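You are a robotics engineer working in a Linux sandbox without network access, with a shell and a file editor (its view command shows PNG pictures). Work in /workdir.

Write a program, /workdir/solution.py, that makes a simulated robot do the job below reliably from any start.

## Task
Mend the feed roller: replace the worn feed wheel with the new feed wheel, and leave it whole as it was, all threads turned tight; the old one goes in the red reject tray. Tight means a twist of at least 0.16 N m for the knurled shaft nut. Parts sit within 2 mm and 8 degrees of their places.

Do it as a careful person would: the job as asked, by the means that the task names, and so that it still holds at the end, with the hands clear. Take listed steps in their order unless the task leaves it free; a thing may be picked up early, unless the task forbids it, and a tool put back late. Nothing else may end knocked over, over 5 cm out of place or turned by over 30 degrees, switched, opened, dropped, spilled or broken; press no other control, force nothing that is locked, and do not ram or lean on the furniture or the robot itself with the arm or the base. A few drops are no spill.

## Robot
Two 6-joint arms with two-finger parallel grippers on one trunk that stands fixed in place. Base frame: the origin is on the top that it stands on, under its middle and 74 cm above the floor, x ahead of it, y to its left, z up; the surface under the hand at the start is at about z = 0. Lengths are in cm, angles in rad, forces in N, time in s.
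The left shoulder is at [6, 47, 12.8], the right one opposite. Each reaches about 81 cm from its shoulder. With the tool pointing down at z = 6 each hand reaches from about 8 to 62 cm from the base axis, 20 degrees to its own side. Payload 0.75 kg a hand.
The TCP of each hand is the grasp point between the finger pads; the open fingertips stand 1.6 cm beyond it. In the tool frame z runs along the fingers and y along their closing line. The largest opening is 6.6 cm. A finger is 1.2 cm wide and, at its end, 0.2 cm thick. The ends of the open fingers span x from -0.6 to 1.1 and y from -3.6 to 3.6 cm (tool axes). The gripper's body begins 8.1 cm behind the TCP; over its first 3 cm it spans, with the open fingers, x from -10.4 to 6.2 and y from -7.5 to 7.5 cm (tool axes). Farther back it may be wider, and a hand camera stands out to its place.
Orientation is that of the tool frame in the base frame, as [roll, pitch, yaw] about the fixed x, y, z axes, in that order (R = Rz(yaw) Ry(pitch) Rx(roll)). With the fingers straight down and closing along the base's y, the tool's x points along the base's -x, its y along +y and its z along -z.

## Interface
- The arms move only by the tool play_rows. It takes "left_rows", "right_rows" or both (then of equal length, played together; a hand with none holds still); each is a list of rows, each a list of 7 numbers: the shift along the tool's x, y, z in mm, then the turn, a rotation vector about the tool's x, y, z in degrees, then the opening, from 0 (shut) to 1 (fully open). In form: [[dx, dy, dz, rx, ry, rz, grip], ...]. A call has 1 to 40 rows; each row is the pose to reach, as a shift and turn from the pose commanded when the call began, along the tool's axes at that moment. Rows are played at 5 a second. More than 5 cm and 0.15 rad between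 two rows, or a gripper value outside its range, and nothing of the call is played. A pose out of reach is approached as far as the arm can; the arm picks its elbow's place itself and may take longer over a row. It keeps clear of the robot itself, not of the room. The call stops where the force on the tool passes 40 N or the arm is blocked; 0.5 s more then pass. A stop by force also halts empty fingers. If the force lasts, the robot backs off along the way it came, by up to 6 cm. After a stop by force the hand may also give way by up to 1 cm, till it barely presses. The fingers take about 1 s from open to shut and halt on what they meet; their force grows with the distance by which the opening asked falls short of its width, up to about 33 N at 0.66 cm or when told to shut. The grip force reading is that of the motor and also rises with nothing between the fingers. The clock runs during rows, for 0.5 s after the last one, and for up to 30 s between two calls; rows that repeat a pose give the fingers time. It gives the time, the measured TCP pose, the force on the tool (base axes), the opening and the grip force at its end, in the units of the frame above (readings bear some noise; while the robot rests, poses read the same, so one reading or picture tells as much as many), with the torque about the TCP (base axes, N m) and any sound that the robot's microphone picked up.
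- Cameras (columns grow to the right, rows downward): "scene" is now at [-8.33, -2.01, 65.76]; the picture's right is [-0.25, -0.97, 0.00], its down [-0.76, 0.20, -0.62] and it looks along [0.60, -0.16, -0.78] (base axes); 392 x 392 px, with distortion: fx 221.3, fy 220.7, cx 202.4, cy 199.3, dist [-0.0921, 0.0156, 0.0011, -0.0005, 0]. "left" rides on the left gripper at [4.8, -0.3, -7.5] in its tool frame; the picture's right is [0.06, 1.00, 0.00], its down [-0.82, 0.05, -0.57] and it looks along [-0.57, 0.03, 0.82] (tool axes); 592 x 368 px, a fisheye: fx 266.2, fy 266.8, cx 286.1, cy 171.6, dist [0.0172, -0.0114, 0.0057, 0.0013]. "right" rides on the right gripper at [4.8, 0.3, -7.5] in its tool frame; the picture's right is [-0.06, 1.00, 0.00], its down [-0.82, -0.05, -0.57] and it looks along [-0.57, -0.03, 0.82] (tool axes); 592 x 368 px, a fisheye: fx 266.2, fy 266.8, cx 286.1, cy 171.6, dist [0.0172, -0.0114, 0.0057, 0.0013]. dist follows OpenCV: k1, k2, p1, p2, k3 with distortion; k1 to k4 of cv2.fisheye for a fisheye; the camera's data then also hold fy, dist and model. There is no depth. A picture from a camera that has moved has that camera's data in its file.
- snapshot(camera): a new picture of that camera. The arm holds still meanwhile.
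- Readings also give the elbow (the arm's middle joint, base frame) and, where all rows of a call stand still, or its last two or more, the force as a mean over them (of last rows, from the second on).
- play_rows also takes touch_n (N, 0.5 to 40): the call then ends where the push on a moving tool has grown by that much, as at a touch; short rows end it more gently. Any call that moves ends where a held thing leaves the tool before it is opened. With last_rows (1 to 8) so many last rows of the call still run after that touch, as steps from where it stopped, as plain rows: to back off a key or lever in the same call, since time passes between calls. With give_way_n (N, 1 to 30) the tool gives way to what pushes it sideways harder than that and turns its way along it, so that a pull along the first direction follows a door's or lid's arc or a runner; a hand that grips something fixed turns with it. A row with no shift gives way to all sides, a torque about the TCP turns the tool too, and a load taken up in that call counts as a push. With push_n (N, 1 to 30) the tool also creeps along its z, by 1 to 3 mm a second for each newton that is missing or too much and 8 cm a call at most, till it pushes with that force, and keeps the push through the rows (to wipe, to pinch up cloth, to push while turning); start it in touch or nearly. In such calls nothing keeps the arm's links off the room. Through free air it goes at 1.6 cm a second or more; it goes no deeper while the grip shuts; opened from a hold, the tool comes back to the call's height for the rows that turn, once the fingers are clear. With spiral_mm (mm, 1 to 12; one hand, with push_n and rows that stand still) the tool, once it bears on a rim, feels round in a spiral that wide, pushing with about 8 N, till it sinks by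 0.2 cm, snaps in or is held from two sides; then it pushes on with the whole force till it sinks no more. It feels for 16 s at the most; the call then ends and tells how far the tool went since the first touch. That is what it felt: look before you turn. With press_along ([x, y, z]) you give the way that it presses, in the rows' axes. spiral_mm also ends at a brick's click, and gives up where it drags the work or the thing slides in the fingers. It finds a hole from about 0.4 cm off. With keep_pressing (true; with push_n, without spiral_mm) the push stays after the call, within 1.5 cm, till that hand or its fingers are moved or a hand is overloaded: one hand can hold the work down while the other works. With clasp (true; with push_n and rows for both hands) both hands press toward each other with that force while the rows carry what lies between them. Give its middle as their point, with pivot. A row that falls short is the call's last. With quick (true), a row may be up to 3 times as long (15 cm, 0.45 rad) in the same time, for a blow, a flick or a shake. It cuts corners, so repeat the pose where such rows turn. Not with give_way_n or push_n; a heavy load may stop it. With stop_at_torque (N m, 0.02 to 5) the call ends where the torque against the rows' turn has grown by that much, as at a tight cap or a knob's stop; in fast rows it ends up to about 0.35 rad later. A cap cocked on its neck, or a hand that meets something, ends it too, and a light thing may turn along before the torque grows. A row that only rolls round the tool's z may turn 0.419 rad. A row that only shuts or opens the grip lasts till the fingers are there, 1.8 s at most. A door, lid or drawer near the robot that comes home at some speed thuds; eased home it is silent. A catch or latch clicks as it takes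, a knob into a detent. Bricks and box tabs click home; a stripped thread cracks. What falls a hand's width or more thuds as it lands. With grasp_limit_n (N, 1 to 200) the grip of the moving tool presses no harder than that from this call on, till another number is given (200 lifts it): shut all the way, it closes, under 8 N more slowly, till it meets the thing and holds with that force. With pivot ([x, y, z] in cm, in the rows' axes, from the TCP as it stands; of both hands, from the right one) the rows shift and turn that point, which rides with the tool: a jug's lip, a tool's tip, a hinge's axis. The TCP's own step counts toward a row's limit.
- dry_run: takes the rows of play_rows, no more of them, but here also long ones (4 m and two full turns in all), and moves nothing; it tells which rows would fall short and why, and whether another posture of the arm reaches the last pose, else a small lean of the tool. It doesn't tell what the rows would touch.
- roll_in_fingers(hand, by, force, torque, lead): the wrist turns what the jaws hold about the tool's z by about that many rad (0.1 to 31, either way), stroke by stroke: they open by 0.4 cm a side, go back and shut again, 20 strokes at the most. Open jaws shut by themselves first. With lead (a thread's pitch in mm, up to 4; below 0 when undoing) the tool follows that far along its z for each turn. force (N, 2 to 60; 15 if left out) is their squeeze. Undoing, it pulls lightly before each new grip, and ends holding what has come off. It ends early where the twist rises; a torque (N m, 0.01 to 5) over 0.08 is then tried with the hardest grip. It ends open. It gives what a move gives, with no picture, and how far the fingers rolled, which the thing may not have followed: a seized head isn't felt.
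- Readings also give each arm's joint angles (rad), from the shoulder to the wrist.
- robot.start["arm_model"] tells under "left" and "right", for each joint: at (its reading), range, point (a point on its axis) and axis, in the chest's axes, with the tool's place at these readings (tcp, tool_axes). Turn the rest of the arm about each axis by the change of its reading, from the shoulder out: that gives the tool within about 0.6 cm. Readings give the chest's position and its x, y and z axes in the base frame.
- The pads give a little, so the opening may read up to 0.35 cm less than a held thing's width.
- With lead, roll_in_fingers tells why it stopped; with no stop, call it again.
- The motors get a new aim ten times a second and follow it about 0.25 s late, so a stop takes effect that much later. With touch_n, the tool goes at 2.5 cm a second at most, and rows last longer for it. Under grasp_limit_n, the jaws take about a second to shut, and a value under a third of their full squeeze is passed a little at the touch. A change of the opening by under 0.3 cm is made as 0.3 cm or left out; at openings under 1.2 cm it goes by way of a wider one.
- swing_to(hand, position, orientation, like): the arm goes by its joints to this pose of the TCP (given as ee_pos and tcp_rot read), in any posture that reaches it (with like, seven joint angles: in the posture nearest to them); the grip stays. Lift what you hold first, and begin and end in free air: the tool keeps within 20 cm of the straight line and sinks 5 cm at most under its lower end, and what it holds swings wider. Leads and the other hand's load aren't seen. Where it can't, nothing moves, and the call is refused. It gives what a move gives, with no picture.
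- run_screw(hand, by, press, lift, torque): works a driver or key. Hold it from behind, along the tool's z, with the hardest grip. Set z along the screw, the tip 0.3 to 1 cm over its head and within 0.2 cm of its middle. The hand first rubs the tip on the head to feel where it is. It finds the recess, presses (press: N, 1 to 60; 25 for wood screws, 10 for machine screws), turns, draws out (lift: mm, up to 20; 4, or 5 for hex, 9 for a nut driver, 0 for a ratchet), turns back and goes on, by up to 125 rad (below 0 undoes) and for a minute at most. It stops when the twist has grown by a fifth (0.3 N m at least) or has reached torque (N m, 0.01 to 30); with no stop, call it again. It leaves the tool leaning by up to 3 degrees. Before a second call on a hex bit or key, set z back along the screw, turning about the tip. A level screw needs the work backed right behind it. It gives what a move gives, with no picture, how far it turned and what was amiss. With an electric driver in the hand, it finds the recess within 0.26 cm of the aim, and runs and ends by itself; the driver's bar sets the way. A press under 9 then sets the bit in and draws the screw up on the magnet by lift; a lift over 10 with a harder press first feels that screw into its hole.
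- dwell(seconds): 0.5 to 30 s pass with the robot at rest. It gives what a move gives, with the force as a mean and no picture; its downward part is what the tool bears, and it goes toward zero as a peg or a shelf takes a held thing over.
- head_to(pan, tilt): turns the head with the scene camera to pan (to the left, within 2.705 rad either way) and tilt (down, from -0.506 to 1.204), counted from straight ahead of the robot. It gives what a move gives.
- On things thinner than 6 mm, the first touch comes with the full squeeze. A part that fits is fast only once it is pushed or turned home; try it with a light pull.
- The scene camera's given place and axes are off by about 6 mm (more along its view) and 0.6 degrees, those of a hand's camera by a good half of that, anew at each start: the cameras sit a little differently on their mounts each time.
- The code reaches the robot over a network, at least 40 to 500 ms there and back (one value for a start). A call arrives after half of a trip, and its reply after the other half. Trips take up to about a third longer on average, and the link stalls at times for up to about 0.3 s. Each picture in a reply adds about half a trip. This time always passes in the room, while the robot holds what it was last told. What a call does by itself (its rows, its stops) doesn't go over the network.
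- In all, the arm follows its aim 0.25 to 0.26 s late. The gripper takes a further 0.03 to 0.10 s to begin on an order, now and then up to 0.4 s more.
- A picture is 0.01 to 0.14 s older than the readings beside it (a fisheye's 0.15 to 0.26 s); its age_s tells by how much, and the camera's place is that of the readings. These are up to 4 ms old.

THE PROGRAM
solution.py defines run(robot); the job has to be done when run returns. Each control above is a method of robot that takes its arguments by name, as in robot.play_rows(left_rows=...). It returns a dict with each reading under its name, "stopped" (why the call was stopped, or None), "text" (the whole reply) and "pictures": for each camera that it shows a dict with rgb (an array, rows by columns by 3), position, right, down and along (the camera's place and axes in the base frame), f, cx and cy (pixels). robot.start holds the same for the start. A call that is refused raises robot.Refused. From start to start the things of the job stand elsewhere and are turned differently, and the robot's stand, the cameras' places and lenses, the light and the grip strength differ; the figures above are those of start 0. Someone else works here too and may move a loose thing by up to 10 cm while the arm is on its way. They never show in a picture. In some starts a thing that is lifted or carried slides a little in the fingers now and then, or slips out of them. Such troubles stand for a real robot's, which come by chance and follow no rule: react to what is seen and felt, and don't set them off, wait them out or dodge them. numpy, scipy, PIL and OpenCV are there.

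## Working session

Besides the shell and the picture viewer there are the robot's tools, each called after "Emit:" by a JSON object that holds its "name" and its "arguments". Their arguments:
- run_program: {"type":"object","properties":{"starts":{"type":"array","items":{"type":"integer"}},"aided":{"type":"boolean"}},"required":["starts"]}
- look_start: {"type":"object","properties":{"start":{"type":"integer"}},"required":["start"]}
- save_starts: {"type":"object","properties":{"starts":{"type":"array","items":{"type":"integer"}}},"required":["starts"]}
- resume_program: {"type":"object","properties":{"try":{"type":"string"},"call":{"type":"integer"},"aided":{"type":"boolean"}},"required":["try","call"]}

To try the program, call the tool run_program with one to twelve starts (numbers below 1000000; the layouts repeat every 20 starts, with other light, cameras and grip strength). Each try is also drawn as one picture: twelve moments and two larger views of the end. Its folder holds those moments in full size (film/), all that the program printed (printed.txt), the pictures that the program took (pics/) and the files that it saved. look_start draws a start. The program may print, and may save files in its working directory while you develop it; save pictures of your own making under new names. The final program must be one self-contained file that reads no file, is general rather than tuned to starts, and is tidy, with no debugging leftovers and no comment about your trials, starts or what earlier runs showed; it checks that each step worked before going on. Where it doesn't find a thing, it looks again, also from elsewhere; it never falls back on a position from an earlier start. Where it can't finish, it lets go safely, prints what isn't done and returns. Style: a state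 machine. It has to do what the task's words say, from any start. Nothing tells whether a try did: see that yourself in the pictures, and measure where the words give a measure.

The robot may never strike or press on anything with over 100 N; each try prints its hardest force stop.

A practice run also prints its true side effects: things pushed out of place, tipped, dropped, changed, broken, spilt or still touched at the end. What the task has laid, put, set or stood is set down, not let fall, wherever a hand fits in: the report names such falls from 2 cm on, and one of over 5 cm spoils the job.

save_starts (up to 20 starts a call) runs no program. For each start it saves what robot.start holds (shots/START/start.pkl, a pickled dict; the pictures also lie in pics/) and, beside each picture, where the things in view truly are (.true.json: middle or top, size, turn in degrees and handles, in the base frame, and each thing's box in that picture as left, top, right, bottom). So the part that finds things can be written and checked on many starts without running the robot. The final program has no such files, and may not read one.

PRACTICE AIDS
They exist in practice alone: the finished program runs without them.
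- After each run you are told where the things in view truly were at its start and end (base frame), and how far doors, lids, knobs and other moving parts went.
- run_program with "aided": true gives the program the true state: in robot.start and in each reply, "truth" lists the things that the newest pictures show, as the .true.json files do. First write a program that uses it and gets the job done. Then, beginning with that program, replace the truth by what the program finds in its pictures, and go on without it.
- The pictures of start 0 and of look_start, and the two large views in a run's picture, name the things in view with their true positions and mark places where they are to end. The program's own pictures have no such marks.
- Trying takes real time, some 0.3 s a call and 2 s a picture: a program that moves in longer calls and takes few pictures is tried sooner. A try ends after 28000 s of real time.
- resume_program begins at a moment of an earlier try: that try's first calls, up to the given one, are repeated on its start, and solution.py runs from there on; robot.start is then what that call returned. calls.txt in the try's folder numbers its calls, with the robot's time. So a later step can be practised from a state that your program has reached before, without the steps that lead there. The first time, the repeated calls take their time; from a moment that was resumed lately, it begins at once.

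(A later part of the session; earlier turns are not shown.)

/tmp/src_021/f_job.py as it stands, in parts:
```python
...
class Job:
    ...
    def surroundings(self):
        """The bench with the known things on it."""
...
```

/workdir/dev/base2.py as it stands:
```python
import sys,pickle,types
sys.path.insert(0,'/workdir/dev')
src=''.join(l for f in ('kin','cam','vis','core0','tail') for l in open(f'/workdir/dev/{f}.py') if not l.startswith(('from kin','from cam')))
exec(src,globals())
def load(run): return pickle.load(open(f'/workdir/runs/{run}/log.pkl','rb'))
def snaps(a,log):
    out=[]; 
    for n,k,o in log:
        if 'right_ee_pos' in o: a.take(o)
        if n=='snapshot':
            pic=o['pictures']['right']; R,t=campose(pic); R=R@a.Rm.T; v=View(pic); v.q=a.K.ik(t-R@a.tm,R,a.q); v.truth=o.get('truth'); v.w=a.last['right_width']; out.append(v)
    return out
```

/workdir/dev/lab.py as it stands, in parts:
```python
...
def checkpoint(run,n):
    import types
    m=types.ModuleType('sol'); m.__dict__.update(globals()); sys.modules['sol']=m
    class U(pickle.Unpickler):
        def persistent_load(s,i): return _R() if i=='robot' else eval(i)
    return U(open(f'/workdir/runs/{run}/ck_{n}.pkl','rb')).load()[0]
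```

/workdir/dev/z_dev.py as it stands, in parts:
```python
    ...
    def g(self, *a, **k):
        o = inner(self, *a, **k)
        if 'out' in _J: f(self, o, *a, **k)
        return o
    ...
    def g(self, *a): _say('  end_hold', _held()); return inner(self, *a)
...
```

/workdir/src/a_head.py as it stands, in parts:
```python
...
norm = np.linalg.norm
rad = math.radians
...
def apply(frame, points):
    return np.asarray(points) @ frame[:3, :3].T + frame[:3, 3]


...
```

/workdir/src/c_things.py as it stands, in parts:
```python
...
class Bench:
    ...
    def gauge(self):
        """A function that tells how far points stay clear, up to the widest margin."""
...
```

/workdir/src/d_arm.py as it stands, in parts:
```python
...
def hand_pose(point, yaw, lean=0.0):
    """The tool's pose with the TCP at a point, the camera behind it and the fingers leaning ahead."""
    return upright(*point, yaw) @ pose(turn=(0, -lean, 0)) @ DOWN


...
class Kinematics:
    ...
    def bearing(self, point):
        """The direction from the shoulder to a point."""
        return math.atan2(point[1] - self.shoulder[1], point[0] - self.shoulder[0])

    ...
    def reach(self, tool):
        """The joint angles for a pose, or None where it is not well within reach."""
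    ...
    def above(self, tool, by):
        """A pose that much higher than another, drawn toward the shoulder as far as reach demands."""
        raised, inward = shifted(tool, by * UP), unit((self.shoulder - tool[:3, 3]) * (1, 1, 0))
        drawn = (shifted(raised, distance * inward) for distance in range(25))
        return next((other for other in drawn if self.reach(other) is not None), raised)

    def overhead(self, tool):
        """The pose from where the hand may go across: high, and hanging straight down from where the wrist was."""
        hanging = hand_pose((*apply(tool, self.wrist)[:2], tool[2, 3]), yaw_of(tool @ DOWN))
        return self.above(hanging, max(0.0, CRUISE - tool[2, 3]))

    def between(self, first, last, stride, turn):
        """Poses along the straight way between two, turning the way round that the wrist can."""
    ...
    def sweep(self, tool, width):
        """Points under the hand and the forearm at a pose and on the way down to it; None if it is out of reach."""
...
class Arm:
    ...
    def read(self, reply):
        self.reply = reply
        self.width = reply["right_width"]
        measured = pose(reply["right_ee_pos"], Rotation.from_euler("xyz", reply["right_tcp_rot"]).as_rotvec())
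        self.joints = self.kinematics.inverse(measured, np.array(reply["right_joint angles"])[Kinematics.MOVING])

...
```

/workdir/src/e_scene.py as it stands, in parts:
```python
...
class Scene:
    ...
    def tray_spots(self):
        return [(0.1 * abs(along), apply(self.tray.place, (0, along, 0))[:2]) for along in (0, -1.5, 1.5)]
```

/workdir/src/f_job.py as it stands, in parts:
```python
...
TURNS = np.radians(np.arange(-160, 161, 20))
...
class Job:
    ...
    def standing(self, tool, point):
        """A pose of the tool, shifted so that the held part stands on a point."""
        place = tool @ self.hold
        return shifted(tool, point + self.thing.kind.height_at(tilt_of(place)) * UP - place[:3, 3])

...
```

Emit:
{"name": "run_program", "arguments": {"starts": [118,119,105,107,109,111,112,114,138,139,120,121], "aided": true}}

```text
start 118: the program ran to its end; ended at 939 s after 430 calls; force stops 0; side effects: none; picture: runs/035_start118/film.png
truly, at the start (base frame, cm): feed wheel middle [39.6, -14.5, 5.6], turned -90.0 degrees; wheel spacer middle [39.6, -14.5, 7.6], turned -90.0 degrees; feed wheel middle [43.5, -28.4, 1.2], turned 116.0 degrees; wheel spacer middle [39.6, -14.5, 11.6], turned -90.0 degrees; feed wheel middle [39.6, -14.5, 13.6], turned -90.0 degrees; ball bearing middle [39.6, -14.5, 15.4], turned -90.0 degrees; chain sprocket middle [39.6, -14.5, 16.8], turned -90.0 degrees; knurled shaft nut middle [39.6, -14.5, 18.3], turned -90.0 degrees; worn feed wheel middle [39.6, -14.5, 9.6], turned -90.0 degrees; red reject tray top [50.6, -0.5, 0.4], turned -90.0 degrees; rail thumb nut middle [28.6, 41.5, 2.7], turned -90.0 degrees; terminal rail middle [34.1, 39.0, 3.1], turned -90.0 degrees; rail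 thumb nut middle [28.6, 36.5, 2.7], turned -90.0 degrees; housing end plate middle [40.6, 39.0, 3.4], turned -90.0 degrees; cable grommet middle [23.9, 34.0, 2.7], turned -90.0 degrees; housing parts board middle [35.1, 39.0, 1.3], turned -90.0 degrees
truly, at the end (base frame, cm): feed wheel middle [39.6, -14.5, 5.6], turned -90.0 degrees; wheel spacer middle [39.6, -14.5, 7.6], turned -90.0 degrees; feed wheel middle [39.6, -14.5, 9.6], turned -29.0 degrees; wheel spacer middle [39.6, -14.5, 11.6], turned -73.0 degrees; feed wheel middle [39.6, -14.5, 13.6], turned -90.0 degrees; ball bearing middle [39.6, -14.5, 15.4], turned -71.0 degrees; chain sprocket middle [39.6, -14.5, 16.8], turned -90.0 degrees; knurled shaft nut middle [39.6, -14.5, 18.3], turned 79.0 degrees; worn feed wheel middle [50.5, -2.2, 1.6], turned 179.0 degrees; red reject tray top [50.6, -0.5, 0.4], turned -90.0 degrees; rail thumb nut middle [28.6, 41.5, 2.7], turned -90.0 degrees; terminal rail middle [34.1, 39.0, 3.1], turned -90.0 degrees; rail thumb nut middle [28.6, 36.5, 2.7], turned -90.0 degrees; housing end plate middle [40.6, 39.0, 3.4], turned -90.0 degrees; cable grommet middle [23.9, 34.0, 2.7], turned -90.0 degrees; housing parts board middle [35.1, 39.0, 1.3], turned -90.0 degrees
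truly, parts that move: housing front flange turns from 0 (shut) to 110 (open) degrees: -0 at the start, -0 to -0 on the way, -0 at the end; housing rear flange turns from 0 (shut) to 110 (open) degrees: -0 at the start, -0 to -0 on the way, -0 at the end
The roller is mended.
calls 430 t=938.7 real=1443
  166:DISCARD:the hand has no room
  166:DISCARD:the hand has no room
  184:DISCARD:the hand has no room
  184:DISCARD:the hand has no room
  206:FETCH:the worn feed wheel was not gripped

start 119: the program ran to its end; ended at 557 s after 247 calls; force stops 0; side effects: none; picture: runs/035_start119/film.png
truly, at the start (base frame, cm): feed wheel middle [39.6, -14.5, 5.6], turned -90.0 degrees; wheel spacer middle [39.6, -14.5, 7.6], turned -90.0 degrees; feed wheel middle [27.5, -23.5, 1.2], turned -148.0 degrees; wheel spacer middle [39.6, -14.5, 11.6], turned -90.0 degrees; feed wheel middle [39.6, -14.5, 13.6], turned -90.0 degrees; ball bearing middle [39.6, -14.5, 15.4], turned -90.0 degrees; chain sprocket middle [39.6, -14.5, 16.8], turned -90.0 degrees; knurled shaft nut middle [39.6, -14.5, 18.3], turned -90.0 degrees; worn feed wheel middle [39.6, -14.5, 9.6], turned -90.0 degrees; red reject tray top [50.6, -0.5, 0.4], turned -90.0 degrees; rail thumb nut middle [28.6, 41.5, 2.7], turned -90.0 degrees; terminal rail middle [34.1, 39.0, 3.1], turned -90.0 degrees; rail thumb nut middle [28.6, 36.5, 2.7], turned -90.0 degrees; housing end plate middle [40.6, 39.0, 3.4], turned -90.0 degrees; cable grommet middle [23.9, 34.0, 2.7], turned -90.0 degrees; housing parts board middle [35.1, 39.0, 1.3], turned -90.0 degrees
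truly, at the end (base frame, cm): feed wheel middle [39.6, -14.5, 5.6], turned -90.0 degrees; wheel spacer middle [39.6, -14.5, 7.6], turned -90.0 degrees; feed wheel middle [27.5, -23.5, 1.2], turned -148.0 degrees; wheel spacer middle [26.1, -32.0, 0.8], turned -57.0 degrees; feed wheel middle [22.1, -6.0, 1.2], turned -25.0 degrees; ball bearing middle [34.2, -30.0, 0.6], turned -43.0 degrees; chain sprocket middle [24.2, -14.1, 0.8], turned -33.0 degrees; knurled shaft nut middle [30.2, -6.1, 0.7], turned -15.0 degrees; worn feed wheel middle [18.2, -20.1, 1.2], turned -129.0 degrees; red reject tray top [50.6, -0.5, 0.4], turned -90.0 degrees; rail thumb nut middle [28.6, 41.5, 2.7], turned -90.0 degrees; terminal rail middle [34.1, 39.0, 3.1], turned -90.0 degrees; rail thumb nut middle [28.6, 36.5, 2.7], turned -90.0 degrees; housing end plate middle [40.6, 39.0, 3.4], turned -90.0 degrees; cable grommet middle [23.9, 34.0, 2.7], turned -90.0 degrees; housing parts board middle [35.1, 39.0, 1.3], turned -90.0 degrees
truly, parts that move: housing front flange turns from 0 (shut) to 110 (open) degrees: -0 at the start, -0 to -0 on the way, -0 at the end; housing rear flange turns from 0 (shut) to 110 (open) degrees: -0 at the start, -0 to -0 on the way, -0 at the end
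Not done: the feed wheel is not home on the shaft; the spacer is not home on the shaft; the feed wheel is not home on the shaft; the bearing is not home on the shaft; the sprocket is not home on the shaft; the nut is not home on the shaft; the worn wheel is not in the reject tray. Last setback: the hand has no room.
calls 247 t=557.1 real=1068
  165:DISCARD:the hand has no room
  165:DISCARD:the hand has no room
  184:DISCARD:the hand has no room
  184:DISCARD:the hand has no room
  200:DISCARD:the hand has no room
  200:DISCARD:the hand has no room
  219:DISCARD:the hand has no room
  219:DISCARD:the hand has no room

start 105: the program ran to its end; ended at 582 s after 240 calls; force stops 0; side effects: none; picture: runs/035_start105/film.png
truly, at the start (base frame, cm): feed wheel middle [39.6, -14.5, 5.6], turned -90.0 degrees; wheel spacer middle [39.6, -14.5, 7.6], turned -90.0 degrees; feed wheel middle [28.1, -10.8, 1.2], turned 155.0 degrees; wheel spacer middle [39.6, -14.5, 11.6], turned -90.0 degrees; feed wheel middle [39.6, -14.5, 13.6], turned -90.0 degrees; chain sprocket middle [39.6, -14.5, 16.8], turned -90.0 degrees; knurled shaft nut middle [39.6, -14.5, 18.3], turned -90.0 degrees; worn feed wheel middle [39.6, -14.5, 9.6], turned -90.0 degrees; red reject tray top [50.6, -0.5, 0.4], turned -90.0 degrees; rail thumb nut middle [28.6, 41.5, 2.7], turned -90.0 degrees; terminal rail middle [34.1, 39.0, 3.1], turned -90.0 degrees; rail thumb nut middle [28.6, 36.5, 2.7], turned -90.0 degrees; housing end plate middle [40.6, 39.0, 3.4], turned -90.0 degrees; housing parts board middle [35.1, 39.0, 1.3], turned -90.0 degrees; cable grommet middle [23.9, 34.0, 2.7], turned -90.0 degrees; housing end plate middle [46.1, 39.0, 3.4], turned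 -90.0 degrees
truly, at the end (base frame, cm): feed wheel middle [39.6, -14.5, 5.6], turned -90.0 degrees; wheel spacer middle [39.6, -14.5, 7.6], turned -90.0 degrees; feed wheel middle [28.1, -10.8, 1.2], turned 155.0 degrees; wheel spacer middle [30.0, -33.7, 0.8], turned -64.0 degrees; feed wheel middle [23.7, -1.7, 1.2], turned -25.0 degrees; ball bearing middle [21.9, -17.7, 0.6], turned -32.0 degrees; chain sprocket middle [36.0, -27.6, 0.8], turned -81.0 degrees; knurled shaft nut middle [27.9, -25.7, 0.7], turned -33.0 degrees; worn feed wheel middle [17.7, -9.8, 1.2], turned -157.0 degrees; red reject tray top [50.6, -0.5, 0.4], turned -90.0 degrees; rail thumb nut middle [28.6, 41.5, 2.7], turned -90.0 degrees; terminal rail middle [34.1, 39.0, 3.1], turned -90.0 degrees; housing end plate middle [40.6, 39.0, 3.4], turned -90.0 degrees; rail thumb nut middle [28.6, 36.5, 2.7], turned -90.0 degrees; housing parts board middle [35.1, 39.0, 1.3], turned -90.0 degrees; cable grommet middle [23.9, 34.0, 2.7], turned -90.0 degrees
truly, parts that move: housing front flange turns from 0 (shut) to 110 (open) degrees: -0 at the start, -0 to -0 on the way, -0 at the end; housing rear flange turns from 0 (shut) to 110 (open) degrees: -0 at the start, -0 to -0 on the way, -0 at the end
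Not done: the feed wheel is not home on the shaft; the spacer is not home on the shaft; the feed wheel is not home on the shaft; the bearing is not home on the shaft; the sprocket is not home on the shaft; the nut is not home on the shaft; the worn wheel is not in the reject tray. Last setback: the hand has no room.
calls 240 t=582.0 real=1126
  162:DISCARD:the hand has no room
  162:DISCARD:the hand has no room
  179:DISCARD:the hand has no room
  179:DISCARD:the hand has no room
  196:DISCARD:the hand has no room
  196:DISCARD:the hand has no room
  213:DISCARD:the hand has no room
  213:DISCARD:the hand has no room

start 107: the program ran to its end; ended at 937 s after 435 calls; force stops 0; side effects: none; picture: runs/035_start107/film.png
truly, at the start (base frame, cm): feed wheel middle [39.6, -14.5, 5.6], turned -90.0 degrees; wheel spacer middle [39.6, -14.5, 7.6], turned -90.0 degrees; feed wheel middle [25.4, -8.9, 1.2], turned -48.0 degrees; wheel spacer middle [39.6, -14.5, 11.6], turned -90.0 degrees; feed wheel middle [39.6, -14.5, 13.6], turned -90.0 degrees; ball bearing middle [39.6, -14.5, 15.4], turned -90.0 degrees; chain sprocket middle [39.6, -14.5, 16.8], turned -90.0 degrees; knurled shaft nut middle [39.6, -14.5, 18.3], turned -90.0 degrees; worn feed wheel middle [39.6, -14.5, 9.6], turned -90.0 degrees; red reject tray top [50.6, -0.5, 0.4], turned -90.0 degrees; rail thumb nut middle [28.6, 41.5, 2.7], turned -90.0 degrees; terminal rail middle [34.1, 39.0, 3.1], turned -90.0 degrees; rail thumb nut middle [28.6, 36.5, 2.7], turned -90.0 degrees; housing end plate middle [40.6, 39.0, 3.4], turned -90.0 degrees; cable grommet middle [23.9, 34.0, 2.7], turned -90.0 degrees; housing parts board middle [35.1, 39.0, 1.3], turned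 -90.0 degrees
truly, at the end (base frame, cm): feed wheel middle [39.6, -14.5, 5.6], turned -90.0 degrees; wheel spacer middle [39.6, -14.5, 7.6], turned -90.0 degrees; feed wheel middle [39.6, -14.5, 9.6], turned -90.0 degrees; wheel spacer middle [39.6, -14.5, 11.6], turned -72.0 degrees; feed wheel middle [39.6, -14.5, 13.6], turned -90.0 degrees; ball bearing middle [39.6, -14.5, 15.4], turned -93.0 degrees; chain sprocket middle [39.6, -14.5, 16.8], turned -90.0 degrees; knurled shaft nut middle [39.6, -14.5, 18.3], turned 67.0 degrees; worn feed wheel middle [50.4, -2.1, 1.6], turned 41.0 degrees; red reject tray top [50.6, -0.5, 0.4], turned -90.0 degrees; rail thumb nut middle [28.6, 41.5, 2.7], turned -90.0 degrees; terminal rail middle [34.1, 39.0, 3.1], turned -90.0 degrees; rail thumb nut middle [28.6, 36.5, 2.7], turned -90.0 degrees; housing end plate middle [40.6, 39.0, 3.4], turned -90.0 degrees; cable grommet middle [23.9, 34.0, 2.7], turned -90.0 degrees; housing parts board middle [35.1, 39.0, 1.3], turned -90.0 degrees
truly, parts that move: housing front flange turns from 0 (shut) to 110 (open) degrees: -0 at the start, -0 to -0 on the way, -0 at the end; housing rear flange turns from 0 (shut) to 110 (open) degrees: -0 at the start, -0 to -0 on the way, -0 at the end
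The roller is mended.
calls 435 t=936.5 real=1476
  174:DISCARD:the hand has no room
  174:DISCARD:the hand has no room
  195:FETCH:the worn feed wheel was not gripped
  336:FETCH:the sprocket slipped from the fingers

start 109: the program ran to its end; ended at 959 s after 376 calls; force stops 0; side effects: none; picture: runs/035_start109/film.png
truly, at the start (base frame, cm): feed wheel middle [34.6, -19.5, 5.6], turned -90.0 degrees; wheel spacer middle [34.6, -19.5, 7.6], turned -90.0 degrees; feed wheel middle [17.1, -36.1, 1.2], turned -115.0 degrees; wheel spacer middle [34.6, -19.5, 11.6], turned -90.0 degrees; feed wheel middle [34.6, -19.5, 13.6], turned -90.0 degrees; ball bearing middle [34.6, -19.5, 15.4], turned -90.0 degrees; chain sprocket middle [34.6, -19.5, 16.8], turned -90.0 degrees; knurled shaft nut middle [34.6, -19.5, 18.3], turned -90.0 degrees; worn feed wheel middle [34.6, -19.5, 9.6], turned -90.0 degrees; red reject tray top [45.6, -5.5, 0.4], turned -90.0 degrees; housing end plate middle [35.6, 34.0, 3.4], turned -90.0 degrees; rail thumb nut middle [23.6, 36.5, 2.7], turned -90.0 degrees; terminal rail middle [29.1, 34.0, 3.1], turned -90.0 degrees; housing end plate middle [41.1, 34.0, 3.4], turned -90.0 degrees; housing parts board middle [30.1, 34.0, 1.3], turned -90.0 degrees; rail thumb nut middle [23.6, 31.5, 2.7], turned -90.0 degrees
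truly, at the end (base frame, cm): feed wheel middle [34.6, -19.5, 5.6], turned -90.0 degrees; wheel spacer middle [34.6, -19.5, 7.6], turned -90.0 degrees; feed wheel middle [34.6, -19.5, 9.6], turned -150.0 degrees; wheel spacer middle [34.6, -19.5, 11.6], turned -71.0 degrees; feed wheel middle [34.6, -19.5, 13.6], turned -150.0 degrees; ball bearing middle [34.6, -19.5, 15.4], turned -71.0 degrees; chain sprocket middle [34.6, -19.5, 16.8], turned -90.0 degrees; knurled shaft nut middle [34.6, -19.5, 18.3], turned 1.0 degrees; red reject tray top [45.6, -5.5, 0.4], turned -90.0 degrees; housing end plate middle [35.6, 34.0, 3.4], turned -90.0 degrees; rail thumb nut middle [23.6, 36.5, 2.7], turned -90.0 degrees; terminal rail middle [29.1, 34.0, 3.1], turned -90.0 degrees; housing end plate middle [41.1, 34.0, 3.4], turned -90.0 degrees; housing parts board middle [30.1, 34.0, 1.3], turned -90.0 degrees; rail thumb nut middle [23.6, 31.5, 2.7], turned -90.0 degrees; feed roller leaflet middle [52.9, -38.1, 13.3], turned -95.0 degrees
truly, parts that move: housing rear flange turns from 0 (shut) to 110 (open) degrees: -0 at the start, -0 to -0 on the way, -0 at the end; housing front flange turns from 0 (shut) to 110 (open) degrees: -0 at the start, -0 to -0 on the way, -0 at the end
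The roller is mended.
calls 376 t=958.8 real=1508

start 111: the program ran to its end; ended at 644 s after 247 calls; force stops 0; side effects: none; picture: runs/035_start111/film.png
truly, at the start (base frame, cm): feed wheel middle [39.6, -14.5, 5.6], turned -90.0 degrees; wheel spacer middle [39.6, -14.5, 7.6], turned -90.0 degrees; feed wheel middle [45.2, -23.6, 1.2], turned 14.0 degrees; wheel spacer middle [39.6, -14.5, 11.6], turned -90.0 degrees; feed wheel middle [39.6, -14.5, 13.6], turned -90.0 degrees; chain sprocket middle [39.6, -14.5, 16.8], turned -90.0 degrees; knurled shaft nut middle [39.6, -14.5, 18.3], turned -90.0 degrees; worn feed wheel middle [39.6, -14.5, 9.6], turned -90.0 degrees; red reject tray top [50.6, -0.5, 0.4], turned -90.0 degrees; rail thumb nut middle [28.6, 41.5, 2.7], turned -90.0 degrees; terminal rail middle [34.1, 39.0, 3.1], turned -90.0 degrees; rail thumb nut middle [28.6, 36.5, 2.7], turned -90.0 degrees; housing end plate middle [40.6, 39.0, 3.4], turned -90.0 degrees; cable grommet middle [23.9, 34.0, 2.7], turned -90.0 degrees; housing parts board middle [35.1, 39.0, 1.3], turned -90.0 degrees; rail spacer middle [28.6, 31.5, 2.4], turned -90.0 degrees
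truly, at the end (base frame, cm): feed wheel middle [39.6, -14.5, 5.6], turned -90.0 degrees; wheel spacer middle [39.6, -14.5, 7.6], turned -90.0 degrees; feed wheel middle [45.2, -23.6, 1.2], turned 14.0 degrees; wheel spacer middle [20.3, -8.1, 0.8], turned -24.0 degrees; feed wheel middle [28.4, -26.1, 1.2], turned -51.0 degrees; ball bearing middle [38.4, -30.3, 0.6], turned -67.0 degrees; chain sprocket middle [24.4, -16.2, 0.8], turned -35.0 degrees; knurled shaft nut middle [28.4, -8.2, 0.7], turned -15.0 degrees; worn feed wheel middle [18.3, -22.3, 1.2], turned -133.0 degrees; red reject tray top [50.6, -0.5, 0.4], turned -90.0 degrees; rail thumb nut middle [28.6, 41.5, 2.7], turned -90.0 degrees; terminal rail middle [34.1, 39.0, 3.1], turned -90.0 degrees; rail thumb nut middle [28.6, 36.5, 2.7], turned -90.0 degrees; housing end plate middle [40.6, 39.0, 3.4], turned -90.0 degrees; cable grommet middle [23.9, 34.0, 2.7], turned -90.0 degrees; housing parts board middle [35.1, 39.0, 1.3], turned -90.0 degrees
truly, parts that move: housing front flange turns from 0 (shut) to 110 (open) degrees: -0 at the start, -0 to -0 on the way, -0 at the end; housing rear flange turns from 0 (shut) to 110 (open) degrees: -0 at the start, -0 to -0 on the way, -0 at the end
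Not done: the feed wheel is not home on the shaft; the spacer is not home on the shaft; the feed wheel is not home on the shaft; the bearing is not home on the shaft; the sprocket is not home on the shaft; the nut is not home on the shaft; the worn wheel is not in the reject tray. Last setback: the hand has no room.
calls 247 t=643.4 real=1186
  164:DISCARD:the hand has no room
  164:DISCARD:the hand has no room
  183:DISCARD:the hand has no room
  183:DISCARD:the hand has no room
  199:DISCARD:the hand has no room
  199:DISCARD:the hand has no room
  216:DISCARD:the hand has no room
  216:DISCARD:the hand has no room

start 112: the program ran to its end; ended at 683 s after 269 calls; force stops 0; side effects: none; picture: runs/035_start112/film.png
truly, at the start (base frame, cm): feed wheel middle [39.6, -14.5, 5.6], turned -90.0 degrees; wheel spacer middle [39.6, -14.5, 7.6], turned -90.0 degrees; feed wheel middle [38.4, -3.2, 1.2], turned -175.0 degrees; wheel spacer middle [39.6, -14.5, 11.6], turned -90.0 degrees; feed wheel middle [39.6, -14.5, 13.6], turned -90.0 degrees; ball bearing middle [39.6, -14.5, 15.4], turned -90.0 degrees; chain sprocket middle [39.6, -14.5, 16.8], turned -90.0 degrees; knurled shaft nut middle [39.6, -14.5, 18.3], turned -90.0 degrees; worn feed wheel middle [39.6, -14.5, 9.6], turned -90.0 degrees; red reject tray top [50.6, -0.5, 0.4], turned -90.0 degrees; rail thumb nut middle [28.6, 41.5, 2.7], turned -90.0 degrees; terminal rail middle [34.1, 39.0, 3.1], turned -90.0 degrees; rail thumb nut middle [28.6, 36.5, 2.7], turned -90.0 degrees; housing end plate middle [40.6, 39.0, 3.4], turned -90.0 degrees; cable grommet middle [23.9, 34.0, 2.7], turned -90.0 degrees; housing parts board middle [35.1, 39.0, 1.3], turned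 -90.0 degrees
truly, at the end (base frame, cm): feed wheel middle [39.6, -14.5, 5.6], turned -90.0 degrees; wheel spacer middle [39.6, -14.5, 7.6], turned -90.0 degrees; feed wheel middle [38.4, -3.2, 1.2], turned -175.0 degrees; wheel spacer middle [21.6, -6.3, 0.8], turned -24.0 degrees; feed wheel middle [21.4, -22.3, 1.2], turned -36.0 degrees; ball bearing middle [23.6, -14.3, 0.6], turned -31.0 degrees; chain sprocket middle [29.6, -26.5, 0.8], turned -53.0 degrees; knurled shaft nut middle [29.5, -6.5, 0.7], turned -16.0 degrees; worn feed wheel middle [35.3, -32.6, 1.2], turned -92.0 degrees; rail thumb nut middle [28.6, 41.5, 2.7], turned -90.0 degrees; terminal rail middle [34.1, 39.0, 3.1], turned -90.0 degrees; housing end plate middle [40.6, 39.0, 3.4], turned -90.0 degrees; rail thumb nut middle [28.6, 36.5, 2.7], turned -90.0 degrees; housing parts board middle [35.1, 39.0, 1.3], turned -90.0 degrees; cable grommet middle [23.9, 34.0, 2.7], turned -90.0 degrees; housing end plate middle [46.1, 39.0, 3.4], turned -90.0 degrees
truly, parts that move: housing front flange turns from 0 (shut) to 110 (open) degrees: -0 at the start, -0 to -0 on the way, -0 at the end; housing rear flange turns from 0 (shut) to 110 (open) degrees: -0 at the start, -0 to -0 on the way, -0 at the end
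Not done: the feed wheel is not home on the shaft; the spacer is not home on the shaft; the feed wheel is not home on the shaft; the bearing is not home on the shaft; the sprocket is not home on the shaft; the nut is not home on the shaft; the worn wheel is not in the reject tray. Last setback: the hand has no room.
calls 269 t=682.8 real=1229
  165:DISCARD:the hand has no room
  165:DISCARD:the hand has no room
  181:DISCARD:the hand has no room
  181:DISCARD:the hand has no room
  201:FETCH:the worn feed wheel was not gripped
  221:DISCARD:the hand has no room
  221:DISCARD:the hand has no room
  239:DISCARD:the hand has no room
  239:DISCARD:the hand has no room

start 114: the program ran to its end; ended at 642 s after 262 calls; force stops 0; side effects: none; picture: runs/035_start114/film.png
truly, at the start (base frame, cm): feed wheel middle [39.6, -14.5, 5.6], turned -90.0 degrees; wheel spacer middle [39.6, -14.5, 7.6], turned -90.0 degrees; feed wheel middle [28.5, -18.5, 1.2], turned -5.0 degrees; wheel spacer middle [39.6, -14.5, 11.6], turned -90.0 degrees; feed wheel middle [39.6, -14.5, 13.6], turned -90.0 degrees; chain sprocket middle [39.6, -14.5, 16.8], turned -90.0 degrees; knurled shaft nut middle [39.6, -14.5, 18.3], turned -90.0 degrees; worn feed wheel middle [39.6, -14.5, 9.6], turned -90.0 degrees; red reject tray top [50.6, -0.5, 0.4], turned -90.0 degrees; rail thumb nut middle [28.6, 41.5, 2.7], turned -90.0 degrees; terminal rail middle [34.1, 39.0, 3.1], turned -90.0 degrees; rail thumb nut middle [28.6, 36.5, 2.7], turned -90.0 degrees; housing end plate middle [40.6, 39.0, 3.4], turned -90.0 degrees; cable grommet middle [23.9, 34.0, 2.7], turned -90.0 degrees; housing parts board middle [35.1, 39.0, 1.3], turned -90.0 degrees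; housing end plate middle [46.1, 39.0, 3.4], turned -90.0 degrees
truly, at the end (base frame, cm): feed wheel middle [39.6, -14.5, 5.6], turned -90.0 degrees; wheel spacer middle [39.6, -14.5, 7.6], turned -90.0 degrees; feed wheel middle [28.5, -18.5, 1.2], turned -5.0 degrees; wheel spacer middle [23.0, -2.0, 0.8], turned -25.0 degrees; feed wheel middle [20.9, -12.3, 1.2], turned -27.0 degrees; ball bearing middle [29.0, -28.2, 0.6], turned -54.0 degrees; chain sprocket middle [37.1, -30.4, 0.8], turned -66.0 degrees; knurled shaft nut middle [28.9, -8.3, 0.7], turned -25.0 degrees; worn feed wheel middle [20.9, -24.1, 1.2], turned -166.0 degrees; red reject tray top [50.6, -0.5, 0.4], turned -90.0 degrees; rail thumb nut middle [28.6, 41.5, 2.7], turned -90.0 degrees; terminal rail middle [34.1, 39.0, 3.1], turned -90.0 degrees; rail thumb nut middle [28.6, 36.5, 2.7], turned -90.0 degrees; housing end plate middle [40.6, 39.0, 3.4], turned -90.0 degrees; cable grommet middle [23.9, 34.0, 2.7], turned -90.0 degrees; housing parts board middle [35.1, 39.0, 1.3], turned -90.0 degrees
truly, parts that move: housing front flange turns from 0 (shut) to 110 (open) degrees: -0 at the start, -0 to -0 on the way, -0 at the end; housing rear flange turns from 0 (shut) to 110 (open) degrees: -0 at the start, -0 to -0 on the way, -0 at the end
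Not done: the feed wheel is not home on the shaft; the spacer is not home on the shaft; the feed wheel is not home on the shaft; the bearing is not home on the shaft; the sprocket is not home on the shaft; the nut is not home on the shaft; the worn wheel is not in the reject tray. Last setback: the hand has no room.
calls 262 t=641.8 real=1226
  173:DISCARD:the hand has no room
  173:DISCARD:the hand has no room
  192:DISCARD:the hand has no room
  192:DISCARD:the hand has no room
  212:DISCARD:the hand has no room
  212:DISCARD:the hand has no room
  230:DISCARD:the hand has no room
  230:DISCARD:the hand has no room

start 138: the program ran to its end; ended at 575 s after 254 calls; force stops 0; side effects: none; picture: runs/035_start138/film.png
truly, at the start (base frame, cm): feed wheel middle [39.6, -14.5, 5.6], turned -90.0 degrees; wheel spacer middle [39.6, -14.5, 7.6], turned -90.0 degrees; feed wheel middle [43.5, -28.4, 1.2], turned 116.0 degrees; wheel spacer middle [39.6, -14.5, 11.6], turned -90.0 degrees; feed wheel middle [39.6, -14.5, 13.6], turned -90.0 degrees; ball bearing middle [39.6, -14.5, 15.4], turned -90.0 degrees; chain sprocket middle [39.6, -14.5, 16.8], turned -90.0 degrees; knurled shaft nut middle [39.6, -14.5, 18.3], turned -90.0 degrees; worn feed wheel middle [39.6, -14.5, 9.6], turned -90.0 degrees; red reject tray top [50.6, -0.5, 0.4], turned -90.0 degrees; rail thumb nut middle [28.6, 41.5, 2.7], turned -90.0 degrees; terminal rail middle [34.1, 39.0, 3.1], turned -90.0 degrees; rail thumb nut middle [28.6, 36.5, 2.7], turned -90.0 degrees; housing end plate middle [40.6, 39.0, 3.4], turned -90.0 degrees; cable grommet middle [23.9, 34.0, 2.7], turned -90.0 degrees; housing parts board middle [35.1, 39.0, 1.3], turned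 -90.0 degrees
truly, at the end (base frame, cm): feed wheel middle [39.6, -14.5, 5.6], turned -90.0 degrees; wheel spacer middle [39.6, -14.5, 7.6], turned -90.0 degrees; feed wheel middle [43.5, -28.4, 1.2], turned 116.0 degrees; wheel spacer middle [23.0, -5.6, 0.8], turned -26.0 degrees; feed wheel middle [35.3, -31.7, 1.2], turned -81.0 degrees; ball bearing middle [27.2, -23.6, 0.6], turned -46.0 degrees; chain sprocket middle [25.1, -13.6, 0.8], turned -37.0 degrees; knurled shaft nut middle [30.9, -5.5, 0.7], turned -17.0 degrees; worn feed wheel middle [19.3, -19.7, 1.2], turned -162.0 degrees; red reject tray top [50.6, -0.5, 0.4], turned -90.0 degrees; rail thumb nut middle [28.6, 41.5, 2.7], turned -90.0 degrees; terminal rail middle [34.1, 39.0, 3.1], turned -90.0 degrees; rail thumb nut middle [28.6, 36.5, 2.7], turned -90.0 degrees; housing end plate middle [40.6, 39.0, 3.4], turned -90.0 degrees; cable grommet middle [23.9, 34.0, 2.7], turned -90.0 degrees; housing parts board middle [35.1, 39.0, 1.3], turned -90.0 degrees
truly, parts that move: housing front flange turns from 0 (shut) to 110 (open) degrees: -0 at the start, -0 to -0 on the way, -0 at the end; housing rear flange turns from 0 (shut) to 110 (open) degrees: -0 at the start, -0 to -0 on the way, -0 at the end
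Not done: the feed wheel is not home on the shaft; the spacer is not home on the shaft; the feed wheel is not home on the shaft; the bearing is not home on the shaft; the sprocket is not home on the shaft; the nut is not home on the shaft; the worn wheel is not in the reject tray. Last setback: the hand has no room.
calls 254 t=574.7 real=1107
  135:PARK:the feed wheel slipped from the fingers
  163:DISCARD:the hand has no room
  163:DISCARD:the hand has no room
  183:DISCARD:the hand has no room
  183:DISCARD:the hand has no room
  203:DISCARD:the hand has no room
  203:DISCARD:the hand has no room
  226:DISCARD:the hand has no room
  226:DISCARD:the hand has no room

start 139: the program ran to its end; ended at 682 s after 255 calls; force stops 0; side effects: none; picture: runs/035_start139/film.png
truly, at the start (base frame, cm): feed wheel middle [39.6, -14.5, 5.6], turned -90.0 degrees; wheel spacer middle [39.6, -14.5, 7.6], turned -90.0 degrees; feed wheel middle [27.5, -23.5, 1.2], turned -148.0 degrees; wheel spacer middle [39.6, -14.5, 11.6], turned -90.0 degrees; feed wheel middle [39.6, -14.5, 13.6], turned -90.0 degrees; ball bearing middle [39.6, -14.5, 15.4], turned -90.0 degrees; chain sprocket middle [39.6, -14.5, 16.8], turned -90.0 degrees; knurled shaft nut middle [39.6, -14.5, 18.3], turned -90.0 degrees; worn feed wheel middle [39.6, -14.5, 9.6], turned -90.0 degrees; red reject tray top [50.6, -0.5, 0.4], turned -90.0 degrees; rail thumb nut middle [28.6, 41.5, 2.7], turned -90.0 degrees; terminal rail middle [34.1, 39.0, 3.1], turned -90.0 degrees; rail thumb nut middle [28.6, 36.5, 2.7], turned -90.0 degrees; housing end plate middle [40.6, 39.0, 3.4], turned -90.0 degrees; cable grommet middle [23.9, 34.0, 2.7], turned -90.0 degrees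; housing parts board middle [35.1, 39.0, 1.3], turned -90.0 degrees
truly, at the end (base frame, cm): feed wheel middle [39.6, -14.5, 5.6], turned -90.0 degrees; wheel spacer middle [39.6, -14.5, 7.6], turned -90.0 degrees; feed wheel middle [27.5, -23.5, 1.2], turned -148.0 degrees; wheel spacer middle [18.1, -22.0, 0.8], turned -30.0 degrees; feed wheel middle [20.2, -6.2, 1.2], turned -23.0 degrees; ball bearing middle [32.2, -32.1, 0.6], turned -64.0 degrees; chain sprocket middle [22.1, -14.1, 0.8], turned -30.0 degrees; knurled shaft nut middle [28.2, -8.1, 0.7], turned -23.0 degrees; worn feed wheel middle [24.1, -32.1, 1.2], turned -155.0 degrees; red reject tray top [50.6, -0.5, 0.4], turned -90.0 degrees; rail thumb nut middle [28.6, 41.5, 2.7], turned -90.0 degrees; terminal rail middle [34.1, 39.0, 3.1], turned -90.0 degrees; rail thumb nut middle [28.6, 36.5, 2.7], turned -90.0 degrees; housing end plate middle [40.6, 39.0, 3.4], turned -90.0 degrees; cable grommet middle [23.9, 34.0, 2.7], turned -90.0 degrees; housing parts board middle [35.1, 39.0, 1.3], turned -90.0 degrees
truly, parts that move: housing front flange turns from 0 (shut) to 110 (open) degrees: -0 at the start, -0 to -0 on the way, -0 at the end; housing rear flange turns from 0 (shut) to 110 (open) degrees: -0 at the start, -0 to -0 on the way, -0 at the end
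Not done: the feed wheel is not home on the shaft; the spacer is not home on the shaft; the feed wheel is not home on the shaft; the bearing is not home on the shaft; the sprocket is not home on the shaft; the nut is not home on the shaft; the worn wheel is not in the reject tray. Last setback: the hand has no room.
calls 255 t=681.5 real=1206
  167:DISCARD:the hand has no room
  167:DISCARD:the hand has no room
  188:DISCARD:the hand has no room
  188:DISCARD:the hand has no room
  206:DISCARD:the hand has no room
  206:DISCARD:the hand has no room
  225:DISCARD:the hand has no room
  225:DISCARD:the hand has no room

start 120: the program ran to its end; ended at 574 s after 240 calls; force stops 0; side effects: none; picture: runs/035_start120/film.png
truly, at the start (base frame, cm): feed wheel middle [39.6, -14.5, 5.6], turned -90.0 degrees; wheel spacer middle [39.6, -14.5, 7.6], turned -90.0 degrees; feed wheel middle [31.3, -21.6, 1.2], turned 110.0 degrees; wheel spacer middle [39.6, -14.5, 11.6], turned -90.0 degrees; feed wheel middle [39.6, -14.5, 13.6], turned -90.0 degrees; ball bearing middle [39.6, -14.5, 15.4], turned -90.0 degrees; chain sprocket middle [39.6, -14.5, 16.8], turned -90.0 degrees; knurled shaft nut middle [39.6, -14.5, 18.3], turned -90.0 degrees; worn feed wheel middle [39.6, -14.5, 9.6], turned -90.0 degrees; red reject tray top [50.6, -0.5, 0.4], turned -90.0 degrees; rail thumb nut middle [28.6, 41.5, 2.7], turned -90.0 degrees; terminal rail middle [34.1, 39.0, 3.1], turned -90.0 degrees; rail thumb nut middle [28.6, 36.5, 2.7], turned -90.0 degrees; housing end plate middle [40.6, 39.0, 3.4], turned -90.0 degrees; cable grommet middle [23.9, 34.0, 2.7], turned -90.0 degrees; housing parts board middle [35.1, 39.0, 1.3], turned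 -90.0 degrees
truly, at the end (base frame, cm): feed wheel middle [39.6, -14.5, 5.6], turned -90.0 degrees; wheel spacer middle [39.6, -14.5, 7.6], turned -90.0 degrees; feed wheel middle [31.3, -21.6, 1.2], turned 110.0 degrees; wheel spacer middle [28.1, -31.5, 0.8], turned -60.0 degrees; feed wheel middle [22.0, -23.6, 1.2], turned -38.0 degrees; ball bearing middle [21.8, -15.6, 0.6], turned -50.0 degrees; chain sprocket middle [36.0, -31.3, 0.8], turned -66.0 degrees; knurled shaft nut middle [27.8, -9.6, 0.7], turned -14.0 degrees; worn feed wheel middle [21.6, -3.7, 1.2], turned -80.0 degrees; red reject tray top [50.6, -0.5, 0.4], turned -90.0 degrees; rail thumb nut middle [28.6, 41.5, 2.7], turned -90.0 degrees; terminal rail middle [34.1, 39.0, 3.1], turned -90.0 degrees; rail thumb nut middle [28.6, 36.5, 2.7], turned -90.0 degrees; housing end plate middle [40.6, 39.0, 3.4], turned -90.0 degrees; cable grommet middle [23.9, 34.0, 2.7], turned -90.0 degrees; housing parts board middle [35.1, 39.0, 1.3], turned -90.0 degrees
truly, parts that move: housing front flange turns from 0 (shut) to 110 (open) degrees: -0 at the start, -0 to -0 on the way, -0 at the end; housing rear flange turns from 0 (shut) to 110 (open) degrees: -0 at the start, -0 to -0 on the way, -0 at the end
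Not done: the feed wheel is not home on the shaft; the spacer is not home on the shaft; the feed wheel is not home on the shaft; the bearing is not home on the shaft; the sprocket is not home on the shaft; the nut is not home on the shaft; the worn wheel is not in the reject tray. Last setback: the hand has no room.
calls 240 t=573.8 real=1106
  112:PARK:the bearing slipped from the fingers
  151:DISCARD:the hand has no room
  151:DISCARD:the hand has no room
  172:DISCARD:the hand has no room
  172:DISCARD:the hand has no room
  191:DISCARD:the hand has no room
  191:DISCARD:the hand has no room
  212:DISCARD:the hand has no room
  212:DISCARD:the hand has no room

start 121: the program ran to its end; ended at 686 s after 294 calls; force stops 0; side effects: none; picture: runs/035_start121/film.png
truly, at the start (base frame, cm): feed wheel middle [39.6, -14.5, 5.6], turned -90.0 degrees; wheel spacer middle [39.6, -14.5, 7.6], turned -90.0 degrees; feed wheel middle [29.0, -17.7, 1.2], turned 5.0 degrees; wheel spacer middle [39.6, -14.5, 11.6], turned -90.0 degrees; feed wheel middle [39.6, -14.5, 13.6], turned -90.0 degrees; chain sprocket middle [39.6, -14.5, 16.8], turned -90.0 degrees; knurled shaft nut middle [39.6, -14.5, 18.3], turned -90.0 degrees; worn feed wheel middle [39.6, -14.5, 9.6], turned -90.0 degrees; red reject tray top [50.6, -0.5, 0.4], turned -90.0 degrees; rail thumb nut middle [28.6, 41.5, 2.7], turned -90.0 degrees; terminal rail middle [34.1, 39.0, 3.1], turned -90.0 degrees; rail thumb nut middle [28.6, 36.5, 2.7], turned -90.0 degrees; housing end plate middle [40.6, 39.0, 3.4], turned -90.0 degrees; cable grommet middle [23.9, 34.0, 2.7], turned -90.0 degrees; housing parts board middle [35.1, 39.0, 1.3], turned -90.0 degrees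; housing end plate middle [46.1, 39.0, 3.4], turned -90.0 degrees
truly, at the end (base frame, cm): feed wheel middle [39.6, -14.5, 5.6], turned -90.0 degrees; wheel spacer middle [39.6, -14.5, 7.6], turned -90.0 degrees; feed wheel middle [29.0, -17.7, 1.2], turned 5.0 degrees; wheel spacer middle [20.7, -21.5, 0.8], turned -33.0 degrees; feed wheel middle [22.5, -9.6, 1.2], turned -29.0 degrees; ball bearing middle [28.8, -27.5, 0.6], turned -71.0 degrees; chain sprocket middle [40.6, -29.0, 0.8], turned -68.0 degrees; knurled shaft nut middle [30.4, -5.4, 0.7], turned -15.0 degrees; worn feed wheel middle [34.8, -33.5, 1.2], turned 1.0 degrees; red reject tray top [50.6, -0.5, 0.4], turned -90.0 degrees; rail thumb nut middle [28.6, 41.5, 2.7], turned -90.0 degrees; terminal rail middle [34.1, 39.0, 3.1], turned -90.0 degrees; rail thumb nut middle [28.6, 36.5, 2.7], turned -90.0 degrees; housing end plate middle [40.6, 39.0, 3.4], turned -90.0 degrees; cable grommet middle [23.9, 34.0, 2.7], turned -90.0 degrees; housing parts board middle [35.1, 39.0, 1.3], turned -90.0 degrees
truly, parts that move: housing front flange turns from 0 (shut) to 110 (open) degrees: -0 at the start, -0 to -0 on the way, -0 at the end; housing rear flange turns from 0 (shut) to 110 (open) degrees: -0 at the start, -0 to -0 on the way, -0 at the end
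Not done: the feed wheel is not home on the shaft; the spacer is not home on the shaft; the feed wheel is not home on the shaft; the bearing is not home on the shaft; the sprocket is not home on the shaft; the nut is not home on the shaft; the worn wheel is not in the reject tray. Last setback: the hand has no room.
calls 294 t=686.0 real=1159
  120:TAKE_OFF:the bearing slipped from the fingers
  178:DISCARD:the hand has no room
  178:DISCARD:the hand has no room
  195:DISCARD:the hand has no room
  195:DISCARD:the hand has no room
  215:FETCH:the worn feed wheel was not gripped
  238:DISCARD:the hand has no room
  238:DISCARD:the hand has no room
  261:DISCARD:the hand has no room
  261:DISCARD:the hand has no room
```

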